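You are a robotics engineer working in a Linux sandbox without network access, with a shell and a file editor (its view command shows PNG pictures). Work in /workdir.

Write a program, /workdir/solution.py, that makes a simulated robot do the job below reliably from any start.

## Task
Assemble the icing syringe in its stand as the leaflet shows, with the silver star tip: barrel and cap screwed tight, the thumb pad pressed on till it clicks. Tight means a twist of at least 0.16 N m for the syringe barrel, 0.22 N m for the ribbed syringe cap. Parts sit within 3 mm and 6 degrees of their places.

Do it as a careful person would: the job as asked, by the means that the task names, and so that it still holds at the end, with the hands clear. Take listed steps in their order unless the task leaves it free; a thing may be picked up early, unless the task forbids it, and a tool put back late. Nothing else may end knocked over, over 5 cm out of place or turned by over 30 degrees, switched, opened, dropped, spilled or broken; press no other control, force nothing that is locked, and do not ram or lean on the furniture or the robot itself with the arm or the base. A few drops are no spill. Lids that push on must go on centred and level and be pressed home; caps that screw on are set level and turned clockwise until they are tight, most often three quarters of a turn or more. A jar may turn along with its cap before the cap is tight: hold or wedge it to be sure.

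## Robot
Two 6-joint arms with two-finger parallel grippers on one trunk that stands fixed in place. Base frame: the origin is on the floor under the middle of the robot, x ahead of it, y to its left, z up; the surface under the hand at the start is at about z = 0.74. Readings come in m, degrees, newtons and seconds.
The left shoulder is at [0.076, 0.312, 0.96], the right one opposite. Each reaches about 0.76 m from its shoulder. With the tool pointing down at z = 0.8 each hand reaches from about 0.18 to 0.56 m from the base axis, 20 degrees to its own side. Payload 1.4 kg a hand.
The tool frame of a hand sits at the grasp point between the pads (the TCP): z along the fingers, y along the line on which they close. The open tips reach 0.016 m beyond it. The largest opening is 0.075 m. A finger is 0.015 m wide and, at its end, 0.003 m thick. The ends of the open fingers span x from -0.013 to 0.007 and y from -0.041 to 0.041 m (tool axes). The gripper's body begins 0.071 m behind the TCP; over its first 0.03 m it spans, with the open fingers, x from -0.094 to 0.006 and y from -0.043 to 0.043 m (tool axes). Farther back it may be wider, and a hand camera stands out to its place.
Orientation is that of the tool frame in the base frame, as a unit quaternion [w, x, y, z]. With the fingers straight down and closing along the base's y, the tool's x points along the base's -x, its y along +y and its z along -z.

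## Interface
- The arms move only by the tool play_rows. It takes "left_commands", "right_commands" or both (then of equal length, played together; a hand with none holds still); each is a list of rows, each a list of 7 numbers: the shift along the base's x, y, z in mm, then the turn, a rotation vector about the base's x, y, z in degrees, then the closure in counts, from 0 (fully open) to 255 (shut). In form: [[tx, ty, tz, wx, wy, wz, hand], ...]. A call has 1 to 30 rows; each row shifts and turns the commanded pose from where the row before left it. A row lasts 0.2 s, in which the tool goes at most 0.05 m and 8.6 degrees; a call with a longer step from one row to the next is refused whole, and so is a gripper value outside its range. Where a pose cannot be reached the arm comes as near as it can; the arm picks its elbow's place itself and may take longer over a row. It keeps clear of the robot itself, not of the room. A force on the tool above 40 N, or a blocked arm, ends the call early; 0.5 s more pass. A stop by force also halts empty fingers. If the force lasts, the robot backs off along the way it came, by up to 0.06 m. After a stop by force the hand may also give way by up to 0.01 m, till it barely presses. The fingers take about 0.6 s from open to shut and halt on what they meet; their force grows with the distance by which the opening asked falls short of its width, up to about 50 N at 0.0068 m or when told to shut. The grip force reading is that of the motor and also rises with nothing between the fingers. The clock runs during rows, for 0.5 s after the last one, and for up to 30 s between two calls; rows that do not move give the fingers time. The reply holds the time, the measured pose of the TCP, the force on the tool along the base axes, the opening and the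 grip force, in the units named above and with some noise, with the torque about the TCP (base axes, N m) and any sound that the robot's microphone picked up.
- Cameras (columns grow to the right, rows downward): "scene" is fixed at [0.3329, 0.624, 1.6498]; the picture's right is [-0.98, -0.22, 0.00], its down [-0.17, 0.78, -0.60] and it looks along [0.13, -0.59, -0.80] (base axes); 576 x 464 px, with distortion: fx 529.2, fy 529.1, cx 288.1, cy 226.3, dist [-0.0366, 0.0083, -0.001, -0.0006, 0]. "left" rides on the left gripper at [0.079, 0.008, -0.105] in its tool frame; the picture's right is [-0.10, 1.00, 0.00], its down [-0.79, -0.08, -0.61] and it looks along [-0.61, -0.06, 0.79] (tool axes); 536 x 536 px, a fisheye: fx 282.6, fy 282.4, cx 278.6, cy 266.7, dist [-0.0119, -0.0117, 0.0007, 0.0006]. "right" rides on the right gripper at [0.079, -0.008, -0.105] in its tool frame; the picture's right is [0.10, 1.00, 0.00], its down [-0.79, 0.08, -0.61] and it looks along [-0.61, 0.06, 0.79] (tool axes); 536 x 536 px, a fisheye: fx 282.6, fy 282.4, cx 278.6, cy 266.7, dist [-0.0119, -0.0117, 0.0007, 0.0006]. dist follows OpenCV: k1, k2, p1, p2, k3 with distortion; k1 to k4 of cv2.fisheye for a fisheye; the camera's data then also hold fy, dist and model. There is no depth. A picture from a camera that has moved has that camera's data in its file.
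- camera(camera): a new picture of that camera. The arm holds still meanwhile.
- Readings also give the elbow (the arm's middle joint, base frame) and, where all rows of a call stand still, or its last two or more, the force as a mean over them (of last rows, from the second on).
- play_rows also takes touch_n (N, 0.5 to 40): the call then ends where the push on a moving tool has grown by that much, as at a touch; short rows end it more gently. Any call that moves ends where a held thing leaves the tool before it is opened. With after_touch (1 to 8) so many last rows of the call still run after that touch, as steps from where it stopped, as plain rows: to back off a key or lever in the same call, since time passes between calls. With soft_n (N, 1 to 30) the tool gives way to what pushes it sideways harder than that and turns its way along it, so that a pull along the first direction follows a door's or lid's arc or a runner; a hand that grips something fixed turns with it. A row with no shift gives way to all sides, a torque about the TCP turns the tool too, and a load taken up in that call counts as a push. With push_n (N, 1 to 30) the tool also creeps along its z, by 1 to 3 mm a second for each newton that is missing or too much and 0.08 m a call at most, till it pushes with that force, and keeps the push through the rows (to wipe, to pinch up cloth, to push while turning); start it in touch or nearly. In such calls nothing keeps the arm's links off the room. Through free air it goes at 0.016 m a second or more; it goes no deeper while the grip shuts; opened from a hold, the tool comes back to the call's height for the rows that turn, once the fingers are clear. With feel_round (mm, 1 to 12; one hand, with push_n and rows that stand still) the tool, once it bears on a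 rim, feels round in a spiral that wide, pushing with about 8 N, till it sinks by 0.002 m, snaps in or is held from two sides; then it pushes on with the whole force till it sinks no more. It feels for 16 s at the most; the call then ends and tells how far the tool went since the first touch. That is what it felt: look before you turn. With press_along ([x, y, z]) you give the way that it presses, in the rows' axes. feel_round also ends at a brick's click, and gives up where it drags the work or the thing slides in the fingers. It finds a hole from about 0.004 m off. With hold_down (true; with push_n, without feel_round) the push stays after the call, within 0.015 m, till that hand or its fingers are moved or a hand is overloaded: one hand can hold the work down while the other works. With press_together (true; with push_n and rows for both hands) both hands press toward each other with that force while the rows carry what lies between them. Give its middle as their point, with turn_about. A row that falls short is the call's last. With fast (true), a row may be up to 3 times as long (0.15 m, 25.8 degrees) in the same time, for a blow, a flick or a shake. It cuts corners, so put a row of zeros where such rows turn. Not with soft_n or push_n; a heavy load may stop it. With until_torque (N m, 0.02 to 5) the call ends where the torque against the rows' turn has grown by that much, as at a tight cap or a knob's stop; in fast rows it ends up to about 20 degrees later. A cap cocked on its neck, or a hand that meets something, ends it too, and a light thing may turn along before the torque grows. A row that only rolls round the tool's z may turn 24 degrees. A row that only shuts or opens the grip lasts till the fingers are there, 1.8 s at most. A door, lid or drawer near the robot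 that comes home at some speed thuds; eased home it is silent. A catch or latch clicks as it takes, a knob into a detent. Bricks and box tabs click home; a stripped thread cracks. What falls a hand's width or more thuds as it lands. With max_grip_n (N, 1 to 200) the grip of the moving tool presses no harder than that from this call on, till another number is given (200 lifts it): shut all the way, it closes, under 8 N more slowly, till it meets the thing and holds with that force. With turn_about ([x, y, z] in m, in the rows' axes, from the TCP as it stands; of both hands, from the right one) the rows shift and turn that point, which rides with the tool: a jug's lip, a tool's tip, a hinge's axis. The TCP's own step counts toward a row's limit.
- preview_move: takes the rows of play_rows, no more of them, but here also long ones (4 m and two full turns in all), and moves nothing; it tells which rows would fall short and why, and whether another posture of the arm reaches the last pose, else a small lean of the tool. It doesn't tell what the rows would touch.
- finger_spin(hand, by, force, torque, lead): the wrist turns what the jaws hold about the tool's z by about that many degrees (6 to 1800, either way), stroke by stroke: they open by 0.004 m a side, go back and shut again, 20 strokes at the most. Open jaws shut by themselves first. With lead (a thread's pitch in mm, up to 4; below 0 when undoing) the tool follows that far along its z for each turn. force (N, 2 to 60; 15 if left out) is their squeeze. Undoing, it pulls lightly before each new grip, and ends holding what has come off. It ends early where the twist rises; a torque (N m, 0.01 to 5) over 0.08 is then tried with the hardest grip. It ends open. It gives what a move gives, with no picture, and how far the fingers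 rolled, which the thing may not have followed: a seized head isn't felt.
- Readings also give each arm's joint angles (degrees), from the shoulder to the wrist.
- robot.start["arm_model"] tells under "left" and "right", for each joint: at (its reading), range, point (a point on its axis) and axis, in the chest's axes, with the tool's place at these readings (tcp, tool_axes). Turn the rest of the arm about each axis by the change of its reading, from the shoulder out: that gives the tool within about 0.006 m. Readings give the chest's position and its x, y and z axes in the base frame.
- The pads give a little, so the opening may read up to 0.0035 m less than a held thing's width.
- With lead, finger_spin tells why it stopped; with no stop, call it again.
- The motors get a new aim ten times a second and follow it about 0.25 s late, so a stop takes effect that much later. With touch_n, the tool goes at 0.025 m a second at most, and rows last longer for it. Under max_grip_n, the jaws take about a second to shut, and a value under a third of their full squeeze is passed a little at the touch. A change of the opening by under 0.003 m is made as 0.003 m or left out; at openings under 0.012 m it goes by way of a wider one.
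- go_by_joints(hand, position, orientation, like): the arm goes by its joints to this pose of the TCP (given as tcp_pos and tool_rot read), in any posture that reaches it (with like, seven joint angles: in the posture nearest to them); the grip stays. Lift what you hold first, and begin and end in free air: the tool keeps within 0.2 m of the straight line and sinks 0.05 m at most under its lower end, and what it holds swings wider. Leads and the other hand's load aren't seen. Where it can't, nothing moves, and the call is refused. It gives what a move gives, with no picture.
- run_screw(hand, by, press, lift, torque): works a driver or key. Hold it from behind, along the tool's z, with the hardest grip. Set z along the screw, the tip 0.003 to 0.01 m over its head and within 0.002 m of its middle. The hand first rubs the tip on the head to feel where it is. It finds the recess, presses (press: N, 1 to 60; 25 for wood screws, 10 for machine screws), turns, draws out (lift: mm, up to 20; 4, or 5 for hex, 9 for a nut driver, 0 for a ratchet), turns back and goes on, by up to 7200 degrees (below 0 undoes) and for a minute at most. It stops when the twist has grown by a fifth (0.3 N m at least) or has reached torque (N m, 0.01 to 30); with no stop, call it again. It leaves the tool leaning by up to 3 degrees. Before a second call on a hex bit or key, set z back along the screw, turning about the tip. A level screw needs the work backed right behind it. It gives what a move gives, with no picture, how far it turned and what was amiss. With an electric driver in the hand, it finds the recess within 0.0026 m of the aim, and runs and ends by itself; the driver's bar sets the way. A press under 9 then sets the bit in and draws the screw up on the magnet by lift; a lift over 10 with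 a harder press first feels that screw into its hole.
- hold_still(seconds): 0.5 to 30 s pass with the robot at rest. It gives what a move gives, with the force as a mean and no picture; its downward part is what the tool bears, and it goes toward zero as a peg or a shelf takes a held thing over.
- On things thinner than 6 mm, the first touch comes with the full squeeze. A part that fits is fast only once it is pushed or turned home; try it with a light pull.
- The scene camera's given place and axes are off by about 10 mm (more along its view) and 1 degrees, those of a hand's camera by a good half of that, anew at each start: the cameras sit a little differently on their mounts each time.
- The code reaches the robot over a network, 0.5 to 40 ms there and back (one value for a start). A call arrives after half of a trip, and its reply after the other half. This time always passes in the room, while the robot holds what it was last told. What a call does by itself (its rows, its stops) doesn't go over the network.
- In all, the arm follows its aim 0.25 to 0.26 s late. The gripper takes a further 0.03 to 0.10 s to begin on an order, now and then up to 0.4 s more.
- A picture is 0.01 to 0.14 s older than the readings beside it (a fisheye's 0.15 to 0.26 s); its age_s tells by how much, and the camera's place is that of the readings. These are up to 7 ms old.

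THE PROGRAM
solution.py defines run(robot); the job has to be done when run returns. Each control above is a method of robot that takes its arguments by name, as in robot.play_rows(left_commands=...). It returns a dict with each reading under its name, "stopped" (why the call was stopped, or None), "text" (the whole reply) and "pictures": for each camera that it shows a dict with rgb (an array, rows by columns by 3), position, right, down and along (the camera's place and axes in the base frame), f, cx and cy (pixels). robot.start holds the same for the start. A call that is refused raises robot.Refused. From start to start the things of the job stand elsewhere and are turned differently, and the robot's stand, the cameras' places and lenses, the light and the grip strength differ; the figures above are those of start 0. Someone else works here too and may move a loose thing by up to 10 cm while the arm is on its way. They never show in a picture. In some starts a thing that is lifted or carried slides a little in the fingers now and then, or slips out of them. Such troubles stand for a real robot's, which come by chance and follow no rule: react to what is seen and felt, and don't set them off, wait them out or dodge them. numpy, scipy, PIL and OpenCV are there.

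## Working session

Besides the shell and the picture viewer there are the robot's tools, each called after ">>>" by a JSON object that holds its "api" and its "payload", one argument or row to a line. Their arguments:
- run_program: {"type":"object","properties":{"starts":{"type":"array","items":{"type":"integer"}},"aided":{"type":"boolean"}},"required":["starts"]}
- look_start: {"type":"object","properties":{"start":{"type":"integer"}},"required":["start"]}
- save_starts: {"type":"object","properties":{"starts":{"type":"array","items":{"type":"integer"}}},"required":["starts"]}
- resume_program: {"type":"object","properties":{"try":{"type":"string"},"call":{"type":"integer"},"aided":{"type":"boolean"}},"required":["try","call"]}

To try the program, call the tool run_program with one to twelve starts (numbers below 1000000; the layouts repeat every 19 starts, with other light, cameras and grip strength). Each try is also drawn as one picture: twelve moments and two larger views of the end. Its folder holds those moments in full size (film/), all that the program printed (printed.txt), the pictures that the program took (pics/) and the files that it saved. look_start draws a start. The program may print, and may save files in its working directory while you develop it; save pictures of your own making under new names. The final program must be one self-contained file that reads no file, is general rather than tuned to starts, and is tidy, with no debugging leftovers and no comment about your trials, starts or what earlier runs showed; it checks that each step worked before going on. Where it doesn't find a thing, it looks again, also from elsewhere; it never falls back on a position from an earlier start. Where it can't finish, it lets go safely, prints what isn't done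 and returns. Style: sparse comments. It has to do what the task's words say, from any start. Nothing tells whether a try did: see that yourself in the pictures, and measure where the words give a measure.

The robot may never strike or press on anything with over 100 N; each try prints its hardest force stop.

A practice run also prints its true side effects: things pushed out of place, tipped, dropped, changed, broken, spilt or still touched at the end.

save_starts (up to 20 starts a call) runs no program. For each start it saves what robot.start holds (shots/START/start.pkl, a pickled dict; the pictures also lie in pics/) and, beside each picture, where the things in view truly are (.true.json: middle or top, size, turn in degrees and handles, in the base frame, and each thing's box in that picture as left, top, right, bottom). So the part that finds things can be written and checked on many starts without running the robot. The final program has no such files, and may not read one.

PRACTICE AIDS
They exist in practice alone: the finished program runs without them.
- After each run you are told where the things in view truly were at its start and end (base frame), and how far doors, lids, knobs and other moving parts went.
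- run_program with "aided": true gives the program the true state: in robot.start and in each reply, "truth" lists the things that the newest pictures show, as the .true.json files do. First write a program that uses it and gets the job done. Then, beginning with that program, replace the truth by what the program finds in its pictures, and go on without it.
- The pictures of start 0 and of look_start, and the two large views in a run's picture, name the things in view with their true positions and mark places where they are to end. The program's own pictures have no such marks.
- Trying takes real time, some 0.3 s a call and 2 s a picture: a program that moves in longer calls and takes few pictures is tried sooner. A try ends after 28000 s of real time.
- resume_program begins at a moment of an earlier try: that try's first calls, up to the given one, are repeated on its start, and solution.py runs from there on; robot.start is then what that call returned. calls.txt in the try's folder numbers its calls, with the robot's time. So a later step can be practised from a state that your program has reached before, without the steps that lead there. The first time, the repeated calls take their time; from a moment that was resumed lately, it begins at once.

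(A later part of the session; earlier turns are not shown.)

```bash
cd /workdir && cat src/job.py
```

```text
from work import *

# Heights of a part's foot in the stand: once in place, where it first meets its mate, where it is clear of
# everything, and where the hand may let go of it. Then the share of its edges that shows once it is in place,
# and how far the fingers may lean from its axis.
Seat = namedtuple('Seat', 'seat meet clear releases shows steepest', defaults=[0.4, 180])
SEATS = {'nose': Seat(0.056, 0.064, 0.081, [0.0565]),
         'tip': Seat(0.0418, 0.084, 0.1, [0.045, 0.05, 0.056, 0.062, 0.068], 0.55),
         'barrel': Seat(0.076, 0.086, 0.11, [0.085], 0.25, 1),
         'roll': Seat(0.095, 0.186, 0.202, [0.137, 0.142, 0.147, 0.153, 0.16]),
         'plunger': Seat(0.157, 0.187, 0.202, [0.161, 0.167, 0.173], 0.33),
         'grip': Seat(0.1683, 0.188, 0.253, [0.171, 0.175, 0.179]),
         'cap': Seat(0.1775, 0.218, 0.253, [0.1865], 0.4, 1),
         'pad': Seat(0.2345, 0.241, 0.255, [0.235], 0.4, 60)}
SCREWED, PITCH, CAP_TOP = ('barrel', 'cap'), 0.003, 0.1945
ATTEMPTS = 6
STOP = False
FINGERTIPS = np.array([0.004, 0, 0.015])


class Job(Worker):
    """The steps of the leaflet."""

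    def __init__(self, robot):
        super().__init__(robot)
        self.stand, self.site, self.turn, self.fitter = self.scene['stand'], None, np.eye(3), self.scene.arms[1]

    def level(self, z, aside=(0, 0)):
        return self.stand.pose @ pose(self.turn, [*aside, z])

    def height(self, thing):
        return (inv(self.stand.pose) @ thing.pose)[2, 3]

    def tilt(self, thing):
        return angle(thing.pose[:3, 2], self.stand.pose[:3, 2])

    def off_axis(self, thing):
        return norm(apply(inv(self.stand.pose), thing.centre)[:2])

    def goal(self, name):
        if name == 'stand':
            x = max(0.28, self.scene['board'].pose[0, 3] - 0.25)
            wish = x, np.sqrt(max(0.34 ** 2 - (x - 0.06) ** 2, 0.03)) - 0.3
            return Goal(pose(p=free_spots(self.scene, self.stand, [wish]))[None], 0.03)
        seat, turns = SEATS[name], spin(Z, rad(np.arange(0, 180, 15) if name == 'grip' else [0]))
        marks = [(*p, min(seat.meet, CAP_TOP) - below) for p in polygon(0.022, 12) for below in (0.005, 0.025, 0.05)]
        goal = Goal(self.stand.pose @ pose(turns, np.reshape(seat.releases, (-1, 1, 1)) * Z),
                    seat.clear - seat.releases[0], seat.steepest, apply(self.stand.pose, marks))
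        if name == 'pad':
            left = self.scene.arms[0]
            T = self.stand.pose @ self.stem_grasp(left)
            goal.sides, goal.other_hand = ('right',), (apply(T, hand_skin(0.012)), link_points(left, left.solve(T)[0]))
        return goal

    def place_stand(self):
        """Stand it level within reach: the finished syringe is too tall to be worked on farther out."""
        for _ in range(4):
            if (self.site is not None and self.stand.parent is self.scene['board']
                    and angle(self.stand.pose[:3, 2], Z) < 3 and norm(self.stand.pose[:3, 3] - self.site) < 0.025):
                return
            arm, T = self.bring(self.require(self.stand), self.goal('stand'))
            self.site = T[:3, 3]
            self.set_down(arm, T)
        raise Stuck('the stand does not stay where it is put')

    def fetch(self, name, regrip):
        """Bring a part over the stand. Gives the arm and the height at which to let go."""
        thing, seat = self.scene[name], SEATS[name]
        arm, T = self.bring(self.require(thing), self.goal(name), regrip)
        T = inv(self.stand.pose) @ T
        self.turn, release = T[:3, :3], T[2, 3]
        if T[2, 2] < 0:
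            flip = pose(DOWN, thing.height * Z)
            thing.put(thing.pose @ flip, spread(0.7, 1), arm)
            self.turn, release = (T @ flip)[:3, :3], (T @ flip)[2, 3]
        if name == 'pad':
            self.hover(arm, 0.38, 0.33, 0.85, 10)
            self.steady_plunger(self.scene.other(arm))
        if self.off_axis(thing) > 0.012 or self.height(thing) > seat.clear:
            T = self.tool_for(arm, self.level(seat.clear))
            self.travel(arm, T if arm.solve(T)[1] > 4 else max(T, tipped(arm, T, 8), key=lambda T: arm.solve(T)[1]))
            self.look(arm, thing, self.stand)
        return arm, release

    def line_up(self, arm, T, height):
        """Hold the part just above pose T, so that the shoulder alone lands it there."""
        tool = self.tool_for(arm, T)
        q = arm.solve(tool)[0]
        q[1] += height / arm.motion_at(T[:3, 3], q)[2, 1]
        above = arm.links(q)[2]
        if abs(offset(arm.pose, above)[:3]).max() > 0.003:
            self.straight(arm, above, 0.004)
        arm.settle(above, (above @ inv(tool) @ T)[:3, 3], spread(np.array([150, 150, 400]) * height, np.array([1.3, 1.3, 0.7])), True)

    def enter(self, arm, z, aside):
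        """Line the held part up and land it where it meets its mate, at height z."""
        thing = arm.held
        for height in (0.01, 0.004):
            self.line_up(arm, self.level(z, aside), height)
            if height > 0.005:
                self.look(arm, thing, self.stand)
        q, point = arm.q.copy(), thing.pose[:3, 3]
        note('  above', offset(self.level(z), thing.pose), tru(self.scene, thing.name))
        q[1] += (self.level(z - 0.003)[2, 3] - point[2]) / arm.motion_at(point)[2, 1]
        arm.go(arm.commands(q, np.eye(6)[1], np.r_[-1.5 * Z, 0, 0, 0], apply(inv(arm.pose), point)))
        note('  landed', offset(self.level(z), thing.pose), tru(self.scene, thing.name))

    def lower(self, arm, poses, newtons=0):
        path = arm.solve(self.tool_for(arm, poses))[0]
        if not arm.follow(path, np.r_[-newtons * Z, 0, 0, 0], (inv(arm.pose) @ arm.held.pose)[:3, 3], rest=False):
            raise Stuck('the %s hand was stopped over the stand' % arm.side)

    def descend(self, arm, z):
        """Lower the held part in short steps, twisting it to and fro where it catches. Tells whether it got to height z."""
        thing, aim = arm.held, self.height(arm.held)
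        while aim > z:
            aim = max(aim - 0.005, z)
            self.lower(arm, np.array([self.level(aim + 0.0025), self.level(aim)]))
            note('  lowered', aim, offset(self.level(aim), thing.pose), arm.force[2], tru(self.scene, thing.name))
            if self.height(thing) > aim + (0.0018 if thing.name == 'grip' else 0.0025):
                if thing.name in SCREWED and aim < z + 0.004:
                    return True
                if thing.name == 'barrel':
                    return False
                self.look(arm, thing)
                if self.tilt(thing) > 7:
                    return False
                swing = 7 if arm.pose[2, 2] < -0.7 else 2.5
                twists = pose(spin(Z, rad(swing) * np.array([1, 2, 3, 2, 1, 0, -1, -2, -3, -2, -1, 0])))
                self.lower(arm, self.level(self.height(thing) - 0.002) @ twists, 1.5)
                self.look(arm, thing)
                note('  wriggled', offset(self.level(aim), thing.pose), tru(self.scene, thing.name))
                if self.height(thing) > aim + 0.0025 or self.tilt(thing) > 10:
                    return False
        return True

    def put_in(self, arm, release):
        thing, seat = arm.held, SEATS[arm.held.name]
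        for aside in [(0, 0), (0, 0), *polygon(0.0012, 3), *polygon(0.002, 4, 1)]:
            self.enter(arm, seat.meet, aside)
            if self.descend(arm, release):
                arm.relax()
                self.look(arm, thing)
                if self.height(thing) < release + 0.0045 and self.tilt(thing) < 10:
                    return
            note('RETRY', thing.name, offset(self.level(release), thing.pose))
            thing.loosen(spread(1, 2))
            self.straight(arm, shifted(arm.pose, max(seat.meet + 0.012 - self.height(thing), 0.008) * Z), 0.004)
            self.look(arm, thing, self.stand)
            if self.tilt(thing) > 12:
                break
        raise Stuck('the %s does not go in' % thing.name)

    def leave(self, arm, thing, z):
        """Let go of a part that is now in the stand."""
        self.let_go(arm)
        thing.put(self.level(z), spread(0.7, 1.5), self.stand)

    def shows(self, arm, thing):
        """Whether a picture shows the part in the stand, at whatever height."""
        seat, view = SEATS[thing.name], self.look(arm, self.stand)
        if thing.name not in view.sightings:
            return False
        self.scene.reconsider(arm, view, thing, [self.level(z) for z in (seat.seat, seat.releases[0], seat.meet)], spread(3, 6), 5)
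        sighting, uv = view.sightings[thing.name], view.project(apply(thing.pose, thing.shape.skin[:600]))
        green = np.average(sample(view.cue('green'), uv), weights=sample(view.free, uv) + 1e-6)
        note('CHECK', thing.name, sighting.score, sighting.count, green, offset(self.level(seat.seat), thing.pose), tru(self.scene, thing.name))
        return sighting.count > 25 and sighting.score > seat.shows and (thing.name != 'roll' or green > 0.08)

    def shows_from_elsewhere(self, thing):
        top = apply(self.level(SEATS[thing.name].seat), thing.height * Z)
        return any(self.shows(arm, thing) for arm in self.onlookers(top))

    def seek_in_stand(self, thing):
        """A part that is nowhere on the table may have dropped into its place."""
        thing.put(self.level(SEATS[thing.name].seat), spread(0.7, 1.5), self.stand)
        if thing.name in SCREWED or not self.shows_from_elsewhere(thing):
            thing.forget()

    def check(self, arm, thing):
        """See that a part sits in its place."""
        seat = SEATS[thing.name].seat
        if not self.shows(arm, thing) and not self.shows_from_elsewhere(thing):
            thing.forget()
            raise Stuck('the %s is not in the stand' % thing.name)
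        if thing.name in SCREWED:
            thing.put(self.level(seat), spread(0.3, 0.5), self.stand)
        elif abs(self.height(thing) - seat) > 0.004 or self.tilt(thing) > 7:
            thing.put(thing.pose, spread(2, 3), self.scene['board'])
            raise Stuck('the %s does not sit in its place' % thing.name)

    def turn_to(self, arm, roll, z, newtons=0):
        """Turn the hand about the stand's axis until its last joint is at the given angle. Gives the twist felt and the turn."""
        stand, by = self.stand.pose, roll - arm.q[5]
        for _ in range(3):
            t = np.linspace(0, 1, int(abs(by) / rad(6)) + 2)[1:]
            path = arm.solve(stand @ pose(spin(Z, by * t), np.outer(t, (z - self.hold[2, 3]) * Z)) @ self.hold)[0]
            by += roll - path[-1, 5]
        self.hold = inv(stand) @ arm.links(path[-1])[2]
        if not arm.follow(path, np.r_[-newtons * Z, 0, 0, 0], rest=not newtons):
            raise Stuck('the %s hand was stopped while turning' % arm.side)
        return arm.reply[arm.side + '_wrist_torque'][2], by

    def stroke(self, arm, seat):
        """Turn clockwise as far as the wrist goes, following the thread down. Tells whether the part got tight."""
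        felt, turned, slips = [0], [0], False
        while arm.q[5] > rad(-100):
            step = rad(30 if self.turns < 2.85 and felt[-1] < 0.06 else np.clip(25 * (0.42 - felt[-1]), 4, 9))
            twist, by = self.turn_to(arm, max(arm.q[5] - step, rad(-108)), self.top - self.sunk(seat), 2.5)
            self.turns, self.twists = self.turns - by / 2 / np.pi, self.twists + [twist]
            felt.append(twist - min(np.median(self.twists), 0.15))
            turned.append(turned[-1] - deg(by))
            note('  turned', self.turns, twist, offset(self.stand.pose @ self.hold, arm.pose), tru(self.scene, 'barrel' if seat.seat < 0.1 else 'cap'))
            earlier = np.interp(turned[-1] - 30, turned, felt)
            slips = earlier > 0.12 and felt[-1] < earlier + 0.03
            if felt[-1] > 0.34 or slips or norm(offset(self.stand.pose @ self.hold, arm.pose)[:2]) > 0.005:
                break
        return max(felt) > (0.28 if slips else 0.34)

    def sunk(self, seat):
        return min(PITCH * self.turns, seat.releases[0] - seat.seat)

    def start_thread(self, arm):
        """Give the held part a first turn, and see that this has drawn it onto the axis."""
        thing, seat, roll = arm.held, SEATS[arm.held.name], arm.q[5]
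        self.hold = inv(self.stand.pose) @ self.tool_for(arm, self.level(seat.releases[0]))
        self.top, self.turns, self.twists = self.hold[2, 3], 0, []
        self.stroke(arm, seat)
        arm.relax()
        self.look(arm, thing)
        note('THREAD', offset(self.level(seat.releases[0]), thing.pose), tru(self.scene, thing.name))
        if self.off_axis(thing) > 0.004 or self.height(thing) > seat.releases[0] + 0.003:
            self.turn_to(arm, roll, self.top + 0.001)
            raise Stuck('the %s does not take the thread' % thing.name)

    def screw(self, thing):
        """Turn a part on, stroke by stroke, until the twist shows that it is tight."""
        arm, seat, tight = self.fitter, SEATS[thing.name], False
        while not tight:
            if self.turns > 5.5:
                raise Stuck('the %s does not get tight' % thing.name)
            self.hold = pose(align(self.hold[:3, 2], -Z) @ self.hold[:3, :3], self.hold[2, 3] * Z)
            if norm(offset(arm.pose, self.stand.pose @ self.hold)[:3]) > 0.015:
                arm.set_gap(arm.width + PLAY)
                self.travel(arm, self.stand.pose @ self.hold @ BACK)
                self.look(arm, self.stand)
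                self.straight(arm, self.stand.pose @ self.hold, 0.005)
            self.turn_to(arm, rad(108), self.hold[2, 3])
            self.look(arm, self.stand, thing)
            note('  regrip', offset(self.stand.pose @ self.hold, arm.pose), tru(self.scene, thing.name))
            arm.set_gap(0, 20 if self.turns < 2 else 45)
            if abs(arm.gap - 2 * thing.shape.box[1, 0]) > 0.007:
                raise Stuck('the fingers did not get hold of the %s' % thing.name)
            tight = self.stroke(arm, seat)
            self.leave(arm, thing, seat.seat if tight else seat.releases[0] - self.sunk(seat))
        if self.turns < 2.4:
            raise Stuck('the %s jams on its thread' % thing.name)
        note('TIGHT', thing.name, self.turns, self.twists[-1], np.median(self.twists))

    def stem_grasp(self, arm):
        """The tool's pose, in the stand's frame, for gripping the stem from the side with the fingers on the cap."""
        heading, lean = grid(np.arange(0, 360, 5), [72, 78, 84]).T
        R = leaning(heading, lean)
        G = pose(R, np.outer(CAP_TOP - R[:, 2] @ [0.007, 0, 0.0155], Z) - 0.005 * R[:, :, 2] * [1, 1, 0])
        room = Room(self.scene, arm, [self.scene[name] for name in ('plunger', 'cap', 'pad')], False)
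        T, gap = self.stand.pose @ G, 0.012 + PLAY
        cost, (i,) = cheapest(room, T, gap, effort(room, T, gap, 0.01) + (84 - lean) / 50)
        if cost >= NEVER:
            raise Stuck('the stem of the plunger is out of reach')
        return G[i]

    def steady_plunger(self, arm):
        """Hold the stem with the fingers resting on the cap, so that no push reaches the roll."""
        G = self.stem_grasp(arm)
        at = lambda back, up: shifted(self.stand.pose @ G @ pose(p=-back * Z), up * Z)
        arm.set_gap(0.012 + PLAY)
        self.travel(arm, at(0.045, 0.005))
        for back in (0.02, 0):
            sightings = self.look(arm).sightings
            if not any(sightings[name].score > 0.35 for name in ('barrel', 'grip', 'cap') if name in sightings):
                raise Stuck('the syringe is not where it was')
            self.straight(arm, at(back, 0.005), 0.005)
        self.look(arm)
        arm.settle(at(0, 0.003), at(0, 0.003)[:3, 3], spread(np.array([1.5, 1.5, 2]), 2))
        arm.follow(arm.line(at(0, -0.002), 0.003)[0], np.r_[-0.5 * Z, 0, 0, 0], rest=False)
        note('  on cap', offset(at(0, 0), arm.pose), arm.force, tru(self.scene, 'plunger'))
        arm.set_gap(0, 50)
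        note('  stem', arm.gap, offset(at(0, 0), arm.pose), tru(self.scene, 'plunger'))
        if not 0.007 < arm.gap < 0.015:
            raise Stuck('the fingers did not get hold of the stem')

    def press(self, arm, pad):
        """Press the pad on with the shut fingertips, harder and harder until it clicks."""
        arm.set_gap(0, 10)
        R = outward(arm, pad.centre, 10)
        at = lambda up: pose(R, apply(pad.pose, pad.height * Z) + up * Z - R @ FINGERTIPS)
        self.travel(arm, at(0.02))
        self.look(arm, pad)
        self.straight(arm, at(0.004))
        arm.settle(at(0.004), apply(at(0.004), FINGERTIPS), spread(np.array([1.5, 1.5, 2]), 3))
        for newtons in (0, 5, 10, 15, 19, 23, 27, 30):
            done = arm.follow(arm.line(at(-0.001))[0], np.r_[-newtons * Z, 0, 0, 0], FINGERTIPS, rest=False)
            note('  press', newtons, offset(at(0), arm.pose), arm.force.tolist(), tru(self.scene, 'pad', 'plunger'))
            if arm.clicked or not done:
                break
        self.straight(arm, at(0.025))
        if not arm.clicked:
            raise Stuck('the pad did not click')

    def fit(self, name, regrip):
        """Do one step of the leaflet, or what is left of it."""
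        thing = self.scene[name]
        if thing.parent is not self.stand:
            arm, release = self.fetch(name, regrip)
            arm.clicked = False
            self.put_in(arm, release)
            if name in SCREWED:
                self.start_thread(arm)
            self.leave(arm, thing, release - self.sunk(SEATS[name]) if name in SCREWED else SEATS[name].seat)
            self.fitter = arm
        if name in SCREWED:
            self.screw(thing)
        if norm(self.fitter.pose[:2, 3] - self.stand.pose[:2, 3]) < 0.03:
            self.withdraw(self.fitter)
        self.check(self.fitter, thing)
        if name == 'pad':
            left, right = self.scene.arms
            if not right.clicked:
                if not left.gripping:
                    self.park(right)
                    self.steady_plunger(left)
                self.press(right, thing)
            self.let_go(left)
            self.withdraw(left)

    def clear_hands(self):
        """Get the hands away from the work, keeping hold of any loose part."""
        for arm in self.scene.arms[::-1]:
            arm.relax()
            if arm.held and arm.gap < arm.width - 0.004:
                arm.held.forget()
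                arm.held = None
            with suppress(Stuck):
                if arm.held:
                    thing = arm.held
                    inside = thing.name in SEATS and self.off_axis(thing) < 0.03
                    rise = SEATS[thing.name].clear + 0.004 - self.height(thing) if inside else 0.03
                    self.lift(arm, max(rise, 0.005))
                else:
                    self.let_go(arm)
                    self.withdraw(arm)

    def do(self, name):
        """Try a step until it is done, looking at everything afresh after each mishap."""
        for attempt in range(ATTEMPTS):
            try:
                if not self.surveys or attempt and self.stand.parent not in self.scene.arms:
                    self.survey()
                self.place_stand()
                if not self.scene[name].known:
                    self.seek_in_stand(self.scene[name])
                return self.fit(name, attempt % 3 == 2)
            except Stuck as trouble:
                note('STUCK', trouble)
                if STOP: raise
                self.clear_hands()
                if attempt == ATTEMPTS - 1:
                    raise

    def finish(self):
        for arm in self.scene.arms:
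            with suppress(Stuck):
                if arm.held:
                    self.set_down(arm, anywhere(self.scene, arm))
            with suppress(Stuck):
                self.park(arm)


def run(robot):
    job, to_do = Job(robot), list(SEATS)
    try:
        while to_do:
            job.do(to_do[0])
            to_do.pop(0)
    except Stuck as trouble:
        print('Not done: %s (%s).' % (', '.join(to_do), trouble))
    job.finish()
```

```bash
cd /workdir && cat src/work.py src/grasp.py
```

```text
from scene import *
from grasp import *

SURVEY = np.array([(0.47, 0.5, 0.93, 12), (0.48, 0.3, 0.93, 12), (0.47, 0.08, 0.93, 12), (0.33, 0.12, 0.94, 0),
                   (0.27, 0.43, 0.97, 0)])
ELSEWHERE = np.array([(0, 0, 0, 0), (-0.04, 0.09, -0.01, -8), (0.04, -0.03, -0.02, 12)])
SQUEEZE = {'roll': 4, 'stand': 50, 'grip': 45}
FAINT = {'barrel': 0.65, 'tip': 0.75, 'stand': 0.75}


class Worker:
    """Looks for parts, picks them up and puts them down."""

    def __init__(self, robot):
        self.scene, self.surveys = Scene(robot), 0

    def look(self, arm, *things, doubt=False, least=0.3):
        """Take a picture. The given things have to show where they are believed to be, or close by."""
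        scene = self.scene
        if arm.held:
            arm.held.loosen(spread(0.4, 2) if arm.heavy else spread(0.15, 0.4))
        for thing in scene.things.values():
            if thing.name in RESTS and thing.parent is scene['board']:
                rolls = abs(thing.pose[2, 2]) < 0.7
                thing.loosen(spread(np.array([0.6, 0.6, 0.1]), 0.7) if rolls else spread(0.05, 0.05))
        view = scene.see(arm, scene.prepare(arm, arm.picture()))
        for thing in things:
            if thing.name in view.sightings and view.sightings[thing.name].count > (45 if thing.name == 'stand' else 8):
                share = lambda: view.sightings[thing.name].score / FAINT.get(thing.name, 1)
                if share() < (0.9 if thing is arm.held else 0.7):
                    scene.reconsider(arm, view, thing, scene.nearby(view, thing), scene.freedom(thing), 10)
                if share() < 0.5 and thing is arm.held:
                    scene.reconsider(arm, view, thing, scene.nearby(view, thing, 100), scene.freedom(thing), 10)
                if share() < 0.9 and thing is arm.held and thing.name == 'barrel':
                    scene.reconsider(arm, view, thing, thing.pose @ RINGS, scene.freedom(thing))
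                if thing.name in (*PIVOTS, 'stand') and (doubt or share() < 0.7 and thing is arm.held and thing.colour != 'odd'):
                    scene.reconsider(arm, view, thing, [thing.pose], spread(3, 5))
                    others = mirages(thing, view.pose[:3, 3]) if thing.size < 0.03 and doubt else []
                    scene.reconsider(arm, view, thing, rivals(thing, thing.pose)[1:] + others, spread(3, 5))
                note('   watch', thing.name, share(), view.sightings[thing.name].count)
                thing.shown = share()
                if share() < least:
                    raise Stuck('the %s is not where it was' % thing.name)
        return view

    def travel(self, arm, T, least=-0.005):
        if arm.gripping and not arm.held:
            self.let_go(arm)
            self.withdraw(arm)
        (q, slack), room = arm.solve(T), Room(self.scene, arm)
        if slack < 0 or room.clearance(q[None])[0] < least:
            raise Stuck('the %s hand cannot get to where it is needed' % arm.side)
        if abs(q - arm.q).max() > rad(1.5) and not arm.follow(room.route(q)):
            raise Stuck('the %s arm was stopped on its way' % arm.side)

    def hover(self, arm, x, y, z, lean):
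        p = np.array([x, y * arm.sign, z])
        d = p - arm.chain.base
        self.travel(arm, pose(leaning(0.5 * deg(np.arctan2(d[1], d[0])), lean), p), 0.015)

    def park(self, arm):
        self.hover(arm, *SURVEY[-1])

    def straight(self, arm, T, step=0.008):
        path, slack = arm.line(T, step)
        if slack < -1 or not arm.follow(path):
            raise Stuck('the %s arm cannot go straight on' % arm.side)

    def lift(self, arm, height):
        T = shifted(arm.pose, height * Z)
        self.straight(arm, T if arm.solve(T)[1] > 2 else tipped(arm, T, 8), 0.005)

    def withdraw(self, arm):
        """Back the hand off along its fingers, and farther if it still straddles something tall."""
        backs = arm.pose @ pose(p=np.outer(np.arange(0.005, 0.09 if arm.pose[2, 2] < -0.7 else 0.05, 0.01), -Z))
        backs = backs[np.minimum.accumulate(arm.solve(backs)[1]) > 0]
        if len(backs):
            clear = Room(self.scene, arm).around(backs, 0) > 0.012
            clear[:4], clear[-1] = False, True
            self.straight(arm, backs[np.argmax(clear)])

    def onlookers(self, point):
        """Bring one hand after the other to where it sees a point from close by."""
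        for arm in sorted(self.scene.arms, key=lambda arm: norm(point - arm.chain.base)):
            R = np.array([outward(arm, point, lean) for lean in (25, 40, 10)])
            for T in pose(R, point - R @ [0, 0, 0.06]):
                with suppress(Stuck):
                    self.park(self.scene.other(arm))
                    self.travel(arm, T, 0.01)
                    yield arm
                    break

    def survey(self):
        """Look over the whole table, from other places each time, and find the loose parts."""
        views, shift = [], ELSEWHERE[self.surveys % len(ELSEWHERE)]
        self.surveys += 1
        for arm in self.scene.arms:
            self.park(arm)
        for arm in self.scene.arms:
            for stop in SURVEY[:-1] + shift:
                with suppress(Stuck):
                    self.hover(arm, *stop)
                    views.append(self.look(arm))
            self.park(arm)
            views.append(self.look(arm))
        self.scene.locate(views)

    def pick(self, thing, arm, G, width):
        """Take a part up. Gives False if from close by it turns out to lie otherwise than was thought."""
        arm.set_gap(width + PLAY)
        self.park(self.scene.other(arm))
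        planned = thing.pose @ G
        thing.failed.append(planned)
        self.travel(arm, planned @ BACK)
        self.look(arm, thing, doubt=True)
        least = np.clip(0.62 * thing.shown, 0.3, 0.5)
        for back in (0.015, 0):
            if thing.name not in FOLD:
                G = max(pose(spin(Z, rad(np.arange(-20, 21)))) @ G, key=lambda G: np.sum((thing.pose @ G * planned)[:3, :3]))
            T = thing.pose @ G
            moved, cramped = offset(planned, T), crowding(Room(self.scene, arm, [thing]), T[None], width + PLAY, -0.003)
            if norm(moved[:3]) > 0.012 or norm(moved[3:]) > rad(12) or cramped >= NEVER or arm.solve(T)[1] < 1:
                note('MOVED', moved, cramped, arm.solve(T)[1])
                self.withdraw(arm)
                thing.failed.pop()
                return False
            self.straight(arm, T @ pose(p=-back * Z), 0.004 + 0.25 * back)
            self.look(arm, thing, least=least)
        arm.settle(thing.pose @ G, (thing.pose @ G)[:3, 3], spread(np.array([1.5, 1.5, 1.2]), 2))
        note('  settled', offset(thing.pose @ G, arm.pose))
        arm.set_gap(0, SQUEEZE.get(thing.name, 25))
        note('  gap', arm.gap, width, arm.reply[arm.side + '_grasp_force'])
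        if not -0.0055 - 0.004 * (thing.name == 'roll') < arm.gap - width < 0.004:
            arm.set_gap(max(width, arm.gap) + PLAY)
            raise Stuck('the fingers did not get hold of the %s' % thing.name)
        self.scene.attach(thing, arm, G)
        arm.width = arm.gap
        rested = thing.centre[2]
        for inward in (0, 0, 0.02, 0.03, 0.04):
            nearer = inward * unit((arm.chain.base - thing.centre) * [1, 1, 0])
            self.straight(arm, shifted(arm.pose, 0.03 * Z + nearer))
            self.look(arm, thing)
            note('  in hand', offset(inv(G), inv(arm.pose) @ thing.pose), 'gap', arm.gap, 'up', thing.centre[2] - rested)
            if thing.centre[2] > rested + 0.02:
                thing.failed.clear()
                return True
        raise Stuck('the %s does not come up' % thing.name)

    def tool_for(self, arm, T):
        return T @ inv(arm.held.pose) @ arm.pose

    def set_down(self, arm, T):
        thing = arm.held
        self.travel(arm, self.tool_for(arm, shifted(T, 0.03 * Z)))
        self.look(arm, thing)
        self.straight(arm, self.tool_for(arm, shifted(T, 0.006 * Z)))
        self.look(arm, thing)
        self.straight(arm, self.tool_for(arm, shifted(T, -(0.009 if arm.heavy else 0.003) * Z)), 0.003)
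        note('  down', offset(T, thing.pose))
        self.let_go(arm)
        self.scene.lay(thing, thing.pose, spread(2, 3))
        self.withdraw(arm)
        self.look(arm, thing)
        note('  left', offset(T, thing.pose))

    def let_go(self, arm):
        if arm.held:
            arm.held.put(arm.held.pose, spread(2, 3), self.scene['board'])
        arm.held = None
        self.scene.belief.fade(arm.sag, 0, NONE)
        arm.relax()
        arm.set_gap(arm.gap + PLAY + 0.002)

    @staticmethod
    def require(thing):
        if not thing.known:
            raise Stuck('the %s was not found' % thing.name)
        return thing

    def bring(self, thing, goal, regrip=False):
        """Get the part into a hand that can take it to the goal. Gives the arm and the part's pose there."""
        plan = Plan(self.scene, thing, goal)
        for _ in range(8):
            arm = thing.parent
            if arm not in self.scene.arms:
                try:
                    arm, G, width = plan.pick()
                except Stuck:
                    for arm in self.onlookers(thing.centre):
                        self.look(arm, thing, doubt=True)
                    arm, G, width = plan.pick()
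                note('pick', thing.name, arm.side, plan.cost, 'beta', angle(G[:3, 2], -Z), apply(G, [0, 0, 0]))
                regrip = False
                if not self.pick(thing, arm, G, width):
                    continue
            T, final = plan.place(arm, regrip)
            note('place', final, plan.cost)
            if final:
                return arm, T
            self.set_down(arm, T)
        raise Stuck('no useful grip on the %s was found' % thing.name)
from route import *

# Where a part can be held: half width, lower and upper end (mm), and the turns about its axis.
BANDS = {'stand': [(32.1, 52, 64, [0])],
         'nose': [(20, 0, 19.7, [30]), (16.7, 19.7, 29.9, [0, 20, 40])],
         'tip': [(12, 44.1, 53, [0]), (9, 28, 44, [0])],
         'barrel': [(22, 0, 92, [0]), (19.4, 92.3, 112, [0])],
         'roll': [(16, 4, 58, [0])],
         'plunger': [(6, 9, 76, [0])],
         'grip': [(25.5, 0, 9, [-45, -30, -15, 0, 15, 30, 45])],
         'cap': [(24.5, 0, 17, [0])],
         'pad': [(16, 10.2, 19.9, [0]), (8.8, 0, 6, [0])]}
FOLD = {'nose': 6, 'grip': 2}
PLAY, BACK, NEVER = 0.014, pose(p=[0, 0, -0.045]), 99.0


def likenesses(thing):
    """The turns that leave a part looking the same."""
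    fold = FOLD.get(thing.name, 24)
    turns = pose(spin(Z, np.arange(fold) * 2 * np.pi / fold))
    return np.r_[turns, turns @ pose(DOWN, thing.height * Z)] if thing.name == 'roll' else turns


def end_on(thing, G):
    """Near 1 for grasps in which the camera looks along the part's axis, and so cannot tell its tilt."""
    return ramp(abs(unit((G @ MOUNTS['left'])[:, :3, 3] - thing.middle)[:, 2]), 0.91, 0.95)


def grasps(thing):
    """Poses of the tool in the part's frame, with the width held and a cost for how insecure the hold is."""
    found = []
    for r, z0, z1, turns in BANDS[thing.name]:
        heights = np.linspace(z0 + 2, z1 - 1, int(np.clip((z1 - z0) / 9, 3, 8)))
        lean, h, depth, turn = grid(np.arange(-180, 180, 12), heights, (3, 10, 13)[:2 + (z1 - z0 < 12)], turns).T
        R = leaning(turn, lean)
        G = pose(R, (np.outer(h, Z) - depth[:, None] * R[:, :, 2]) / 1000)
        x, _, z = apply(inv(G), np.outer(np.linspace(z0, z1, 60), Z) / 1000).T * 1000
        hold = np.clip(np.minimum.reduce([7 - x, 15.5 - z, 0.7 * (x - z + 19), z + 25]), 0, 6).mean(0) * (z1 - z0)
        P, width = apply(inv(G), thing.shape.skin[:500]), np.full(len(G), r / 500)
        wide = abs(P[..., 1]) > r / 1000 + 0.001
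        clear = np.where(wide, hand_distance(P, r / 500) - 0.003, hand_distance(P, 1) - 0.012).min(1) > 0
        cost = 10 / (hold + 1e-3) + 3 * abs(h / 1000 - thing.middle[2]) + 0.5 * end_on(thing, G)
        found.append([v[clear & (hold > 9)] for v in (G, width, cost)])
    return [np.concatenate(v) for v in zip(*found)]


def outward(arm, point, lean):
    """Tool axes with the fingers leaning away from the shoulder, toward a point."""
    d = point - arm.chain.base
    return leaning(deg(np.arctan2(d[1], d[0])), lean)


def tipped(arm, T, degrees):
    """Tool poses with the fingers leaning farther away from the shoulder, which lets the hand go higher."""
    out = unit((T[..., :3, 3] - arm.chain.base) * [1, 1, 0])
    return pose(rot(np.cross(out, Z) * rad(degrees)) @ T[..., :3, :3], T[..., :3, 3])


def effort(room, T, gap, rise, fine=0.7, margin=0.0):
    """A cost for having the tool at each pose, leaving other things aside. It must be able to back off and to rise."""
    arm, cost = room.arm, np.full(T.shape[:-2], NEVER)
    ok = T[..., 2, 3] - 0.11 * T[..., 2, 2] > TABLE + 0.04
    q, slack = arm.solve(T[ok])
    ok[ok] = slack > 2
    T, q, gap = T[ok], q[slack > 2], np.broadcast_to(gap, ok.shape)[ok]
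    if len(T):
        raised = [shifted(T, min(rise, 0.045) * Z), shifted(T, rise * Z), tipped(arm, shifted(T, rise * Z), 8), T @ BACK]
        low, high, leant, back = arm.solve(np.array(raised))[1]
        slack = np.minimum.reduce([slack[slack > 2] - 1, low, np.maximum(high, leant - 2), back + 3])
        shut, wide = hand_corners(0), hand_corners(1) - hand_corners(0)
        tips, body = (over_ground(room.board, apply(T, shut[part] + wide[part] * gap[:, None, None])) - margin
                      for part in (slice(22), slice(22, None)))
        sloping = deg(np.arccos(np.clip(-T[:, 2, 2], -1, 1))) / 90
        cost[ok] = np.where((slack > 1 + 1500 * max(margin, 0)) & (tips > 0.001) & (body > 0.004),
                            1.5 / (abs(slack) + 1) + 0.0004 / (abs(tips) + 0.0005) + 0.003 / (abs(body) + 0.001)
                            + 0.6 * sloping ** 2 + 0.25 * q[:, 4] ** 2 + 0.02 * q[:, 5] ** 2
                            + fine * np.minimum(q[:, 2] - 0.1, 0) ** 2 + 15 * np.minimum(q[:, 2] + 0.55, 0) ** 2, NEVER)
    return cost


def crowding(room, T, gap, margin=0.0):
    """A cost for how near the hand comes to other things at each pose: shut, open, and on its way there."""
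    gap = np.reshape(gap, (-1, 1))
    near = [room.around(T @ pose(p=[0, 0, -back]), gap) - back / 12 for back in (0, 0.02, 0.045)]
    near += [room.around(T, gap - PLAY), room.tree.query(link_points(room.arm, room.arm.solve(T)[0]))[0].min(1) - 0.05]
    near = np.min(near, 0) - margin
    return np.where(near > 0.001, 0.003 / (abs(near) + 0.001), NEVER)


def cheapest(room, T, gap, cost, margin=0.0):
    """The cost and index of the best pose once other things are counted in."""
    T, gap, order = T.reshape(-1, 4, 4), np.broadcast_to(gap, cost.shape).ravel(), np.argsort(cost, axis=None)
    best = NEVER, 0
    for i in range(0, min(len(order), 3600), 60):
        some = order[i:i + 60]
        if cost.flat[some[0]] + 0.05 > best[0]:
            break
        total = cost.flat[some] + crowding(room, T[some], gap[some], margin)
        best = min(best, (total.min(), some[np.argmin(total)]))
    return best[0], np.unravel_index(best[1], cost.shape)


class Goal:
    """Poses in which a part may be let go: rows of equally good ones, each row higher and worse than the one before.
    Marks are points that the camera should see from there."""

    def __init__(self, poses, rise, steepest=180, marks=None):
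        self.poses, self.rise, self.steepest, self.marks = poses, rise, steepest, marks
        self.sides, self.other_hand = ('left', 'right'), None


class Plan:
    """How to get a part from where it is to its goal, with fresh grips on the way if need be."""
    LYING = {'tip': 82, 'plunger': 99, 'barrel': 90, 'roll': 90, 'pad': 96, 'cap': 90, 'nose': 90}
    REGRIP, MARGIN = 1.0, 0.0012

    def __init__(self, scene, thing, goal):
        self.scene, self.thing, self.goal = scene, thing, goal
        self.rooms = {arm: Room(scene, arm, [thing], False) for arm in scene.arms}
        self.G, self.width, self.insecure = grasps(thing)
        self.turns = likenesses(thing)
        batches = np.array_split(np.arange(len(self.G)), len(self.G) // 150 + 1)
        self.value = {arm: np.concatenate([self.to_goal(arm, self.G[i], self.width[i], self.MARGIN)[0] for i in batches])
                      + self.insecure for arm in scene.arms}
        self.direct, self.stops = min(value.min() for value in self.value.values()), None

    def tools(self, poses, G):
        return (np.reshape(poses, (-1, 1, 1, 4, 4)) @ self.turns) @ G[:, None]

    def to_goal(self, arm, G, width, margin):
        """The cost of reaching the goal with each grasp, and the tool's pose there."""
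        goal, value, best = self.goal, np.full(len(G), NEVER), G.copy()
        room = Room(self.scene, arm, [self.thing], False)
        if goal.other_hand:
            room.add(*goal.other_hand)
        usable = np.flatnonzero((angle(G[:, :3, 2], -Z) <= goal.steepest + (0 if margin else 7)) & (arm.side in goal.sides))
        blind = end_on(self.thing, G)
        for poses in goal.poses[:len(goal.poses) * len(usable)]:
            higher = poses[0, 2, 3] - goal.poses[0, 0, 2, 3]
            T = np.swapaxes(self.tools(poses, G[usable]), 0, 1).reshape(len(usable), -1, 4, 4)
            cost = 1.5 * effort(room, T, width[usable, None] + PLAY, goal.rise - higher, 1.5, margin) + 30 * higher
            for k in np.argsort(cost, 1).T[:24 if goal.other_hand or not margin else 2]:
                i = np.flatnonzero(cost[np.arange(len(k)), k] + 0.1 < value[usable])
                if len(i):
                    total = cost[i, k[i]] + crowding(room, T[i, k[i]], width[usable[i]] + PLAY, margin)
                    if goal.marks is not None:
                        sight = room.in_sight(T[i, k[i]], width[usable[i]], goal.marks)
                        total += (blind[usable[i]] + ramp(sight, 0.75, 0.3)) * (2.5 if margin else 0.8)
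                    i, total = (v[total < value[usable[i]]] for v in (i, total))
                    value[usable[i]], best[usable[i]] = total, T[i, k[i]]
        return value, best

    def find_stops(self):
        """Poses in which the part could be put down, and what it costs to go on from each."""
        name, poses, extra = self.thing.name, [], []
        rests = [(0, a) for a in range(0, 360 // FOLD.get(name, 24), 15)] * (name != 'tip')
        rests += [(self.LYING[name], a) for a in range(0, 360, 30)] if name in self.LYING else []
        for spot in free_spots(self.scene, self.thing):
            for tilt, turn in rests:
                R = spin(Z, rad(turn)) @ spin(Y, rad(tilt))
                poses.append(pose(R, spot - [*(R @ self.thing.middle)[:2], (self.thing.shape.P @ R[2]).min()]))
                extra.append(self.REGRIP + tilt / 100)
        self.stops = np.array(poses)
        visits = {arm: np.array([effort(room, self.tools(stop, self.G)[0], self.width[:, None] + PLAY, 0.03, margin=self.MARGIN).min(1)
                                 for stop in poses]) + 0.1 for arm, room in self.rooms.items()}
        for _ in range(3):
            self.onward = extra + np.min([(visits[arm] + self.value[arm]).min(1) for arm in visits], 0)
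            for arm in visits:
                self.value[arm] = np.minimum(self.value[arm], (visits[arm].T + self.onward).min(1) + self.insecure)

    def approach(self, arm, skew=0, margin=0.0):
        """An arm's best way to take the part, and its cost. A lying part may be taken askew: the jaws turn it square."""
        thing, room, gap = self.thing, self.rooms[arm], self.width[:, None] + PLAY
        T = self.tools(thing.pose, self.G)[0] @ pose(p=0.007 * Z)
        T = pose(spin(Z, rad(skew)) @ T[..., :3, :3], T[..., :3, 3]) @ pose(p=-0.007 * Z)
        cost = effort(room, T, gap, 0.03, margin=margin) + self.value[arm][:, None] + 0.04 * abs(skew)
        good = cost < NEVER
        cost[good] += 2 * room.screened(T[good]) + sum(0.6 * (norm(T[good] - F, axis=(1, 2)) < 0.3) for F in thing.failed)
        if skew:
            skin = apply(inv(T[good]) @ thing.pose, thing.shape.skin[:200])
            cost[good] += NEVER * (hand_distance(skin, gap[np.nonzero(good)[0]]).min(-1) < 0.002)
        cost, (c, k) = cheapest(room, T, gap, cost, margin)
        strain = 20 * max(norm((thing.centre - arm.chain.base)[:2]) - 0.54, 0) * (thing.name == 'stand')
        return cost + strain, arm, inv(thing.pose) @ T[c, k], self.width[c]

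    def pick(self):
        """The arm, grasp and width for taking the part up."""
        options = [self.approach(arm) for arm in self.rooms]
        for margin, enough in ((0, self.direct + self.REGRIP + 1), (-0.002, NEVER)):
            if min(option[0] for option in options) >= enough:
                if self.stops is None:
                    self.find_stops()
                skews = (0, -8, 8, -16, 16) if abs(self.thing.pose[2, 2]) < 0.7 else (0,)
                options = [self.approach(arm, skew, margin) for arm in self.rooms for skew in skews]
        self.cost, *best = min(options, key=lambda o: o[0])
        if self.cost >= NEVER:
            raise Stuck('there is no way to take the %s' % self.thing.name)
        return best

    def place(self, arm, regrip=False):
        """Where to take the part as it is now held, and whether that is its goal."""
        G, room, width = (inv(self.thing.pose) @ arm.pose)[None], self.rooms[arm], np.array([arm.gap + 0.001])
        (cost,), (T,) = self.to_goal(arm, G, width, 0)
        cost += 20 * regrip
        options = [(cost, T @ inv(G[0]), True)]
        if cost > self.direct + self.REGRIP + 1:
            if self.stops is None:
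                self.find_stops()
            T = self.tools(self.stops, G)
            cost, (i, _, k) = cheapest(room, T, width + PLAY, effort(room, T, width + PLAY, 0.03) + self.onward[:, None, None])
            options.append((cost + 0.5, self.stops[i] @ self.turns[k], False))
        self.cost, *best = min(options, key=lambda o: o[0])
        return best if self.cost < 20 else (anywhere(self.scene, arm), False)


def free_spots(scene, thing, wishes=((0.33, 0.12), (0.34, -0.24), (0.34, 0.3), (0.44, 0.04))):
    """For each wish, the nearest level spot with room around it."""
    board, size = scene['board'].pose[:3, 3], min(thing.size, 0.06)
    spots = grid(np.arange(max(0.27, board[0] - 0.31 + size), 0.56, 0.01), np.arange(-0.45, 0.45, 0.01), [TABLE])
    beside = (abs(spots - board)[:, :2] - scene['board'].shape.box[1, :2]).max(1)
    spots[beside < 0, 2] = BOARD
    others = [apply(t.pose, t.shape.skin[:200]) for t in scene.things.values()
              if t.known and thing not in (t, t.parent) and t.name not in ('table', 'board')]
    room = cKDTree(np.concatenate(others)[:, :2]).query(spots[:, :2])[0] - size
    cramped = 3 * np.maximum(0.06 - room, 0) + 9 * ((abs(beside) < size + 0.008) | (room < 0.02))
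    return [spots[np.argmin(norm(spots[:, :2] - wish, axis=1) + cramped)] for wish in wishes]


def anywhere(scene, arm):
    """A pose on a free spot for whatever a hand holds, however it holds it."""
    thing = arm.held
    spot, = free_spots(scene, thing, [thing.centre[:2] if arm.heavy else (0.36, 0.2 * arm.sign)])
    tool = arm.pose if arm.heavy else pose(outward(arm, spot, 10))
    T = tool @ inv(arm.pose) @ thing.pose
    lowest = min(apply(T, thing.shape.P)[:, 2].min(), apply(tool, hand_corners(OPEN))[:, 2].min() - 0.005)
    return shifted(T, spot - [*apply(T, thing.middle)[:2], lowest])
```

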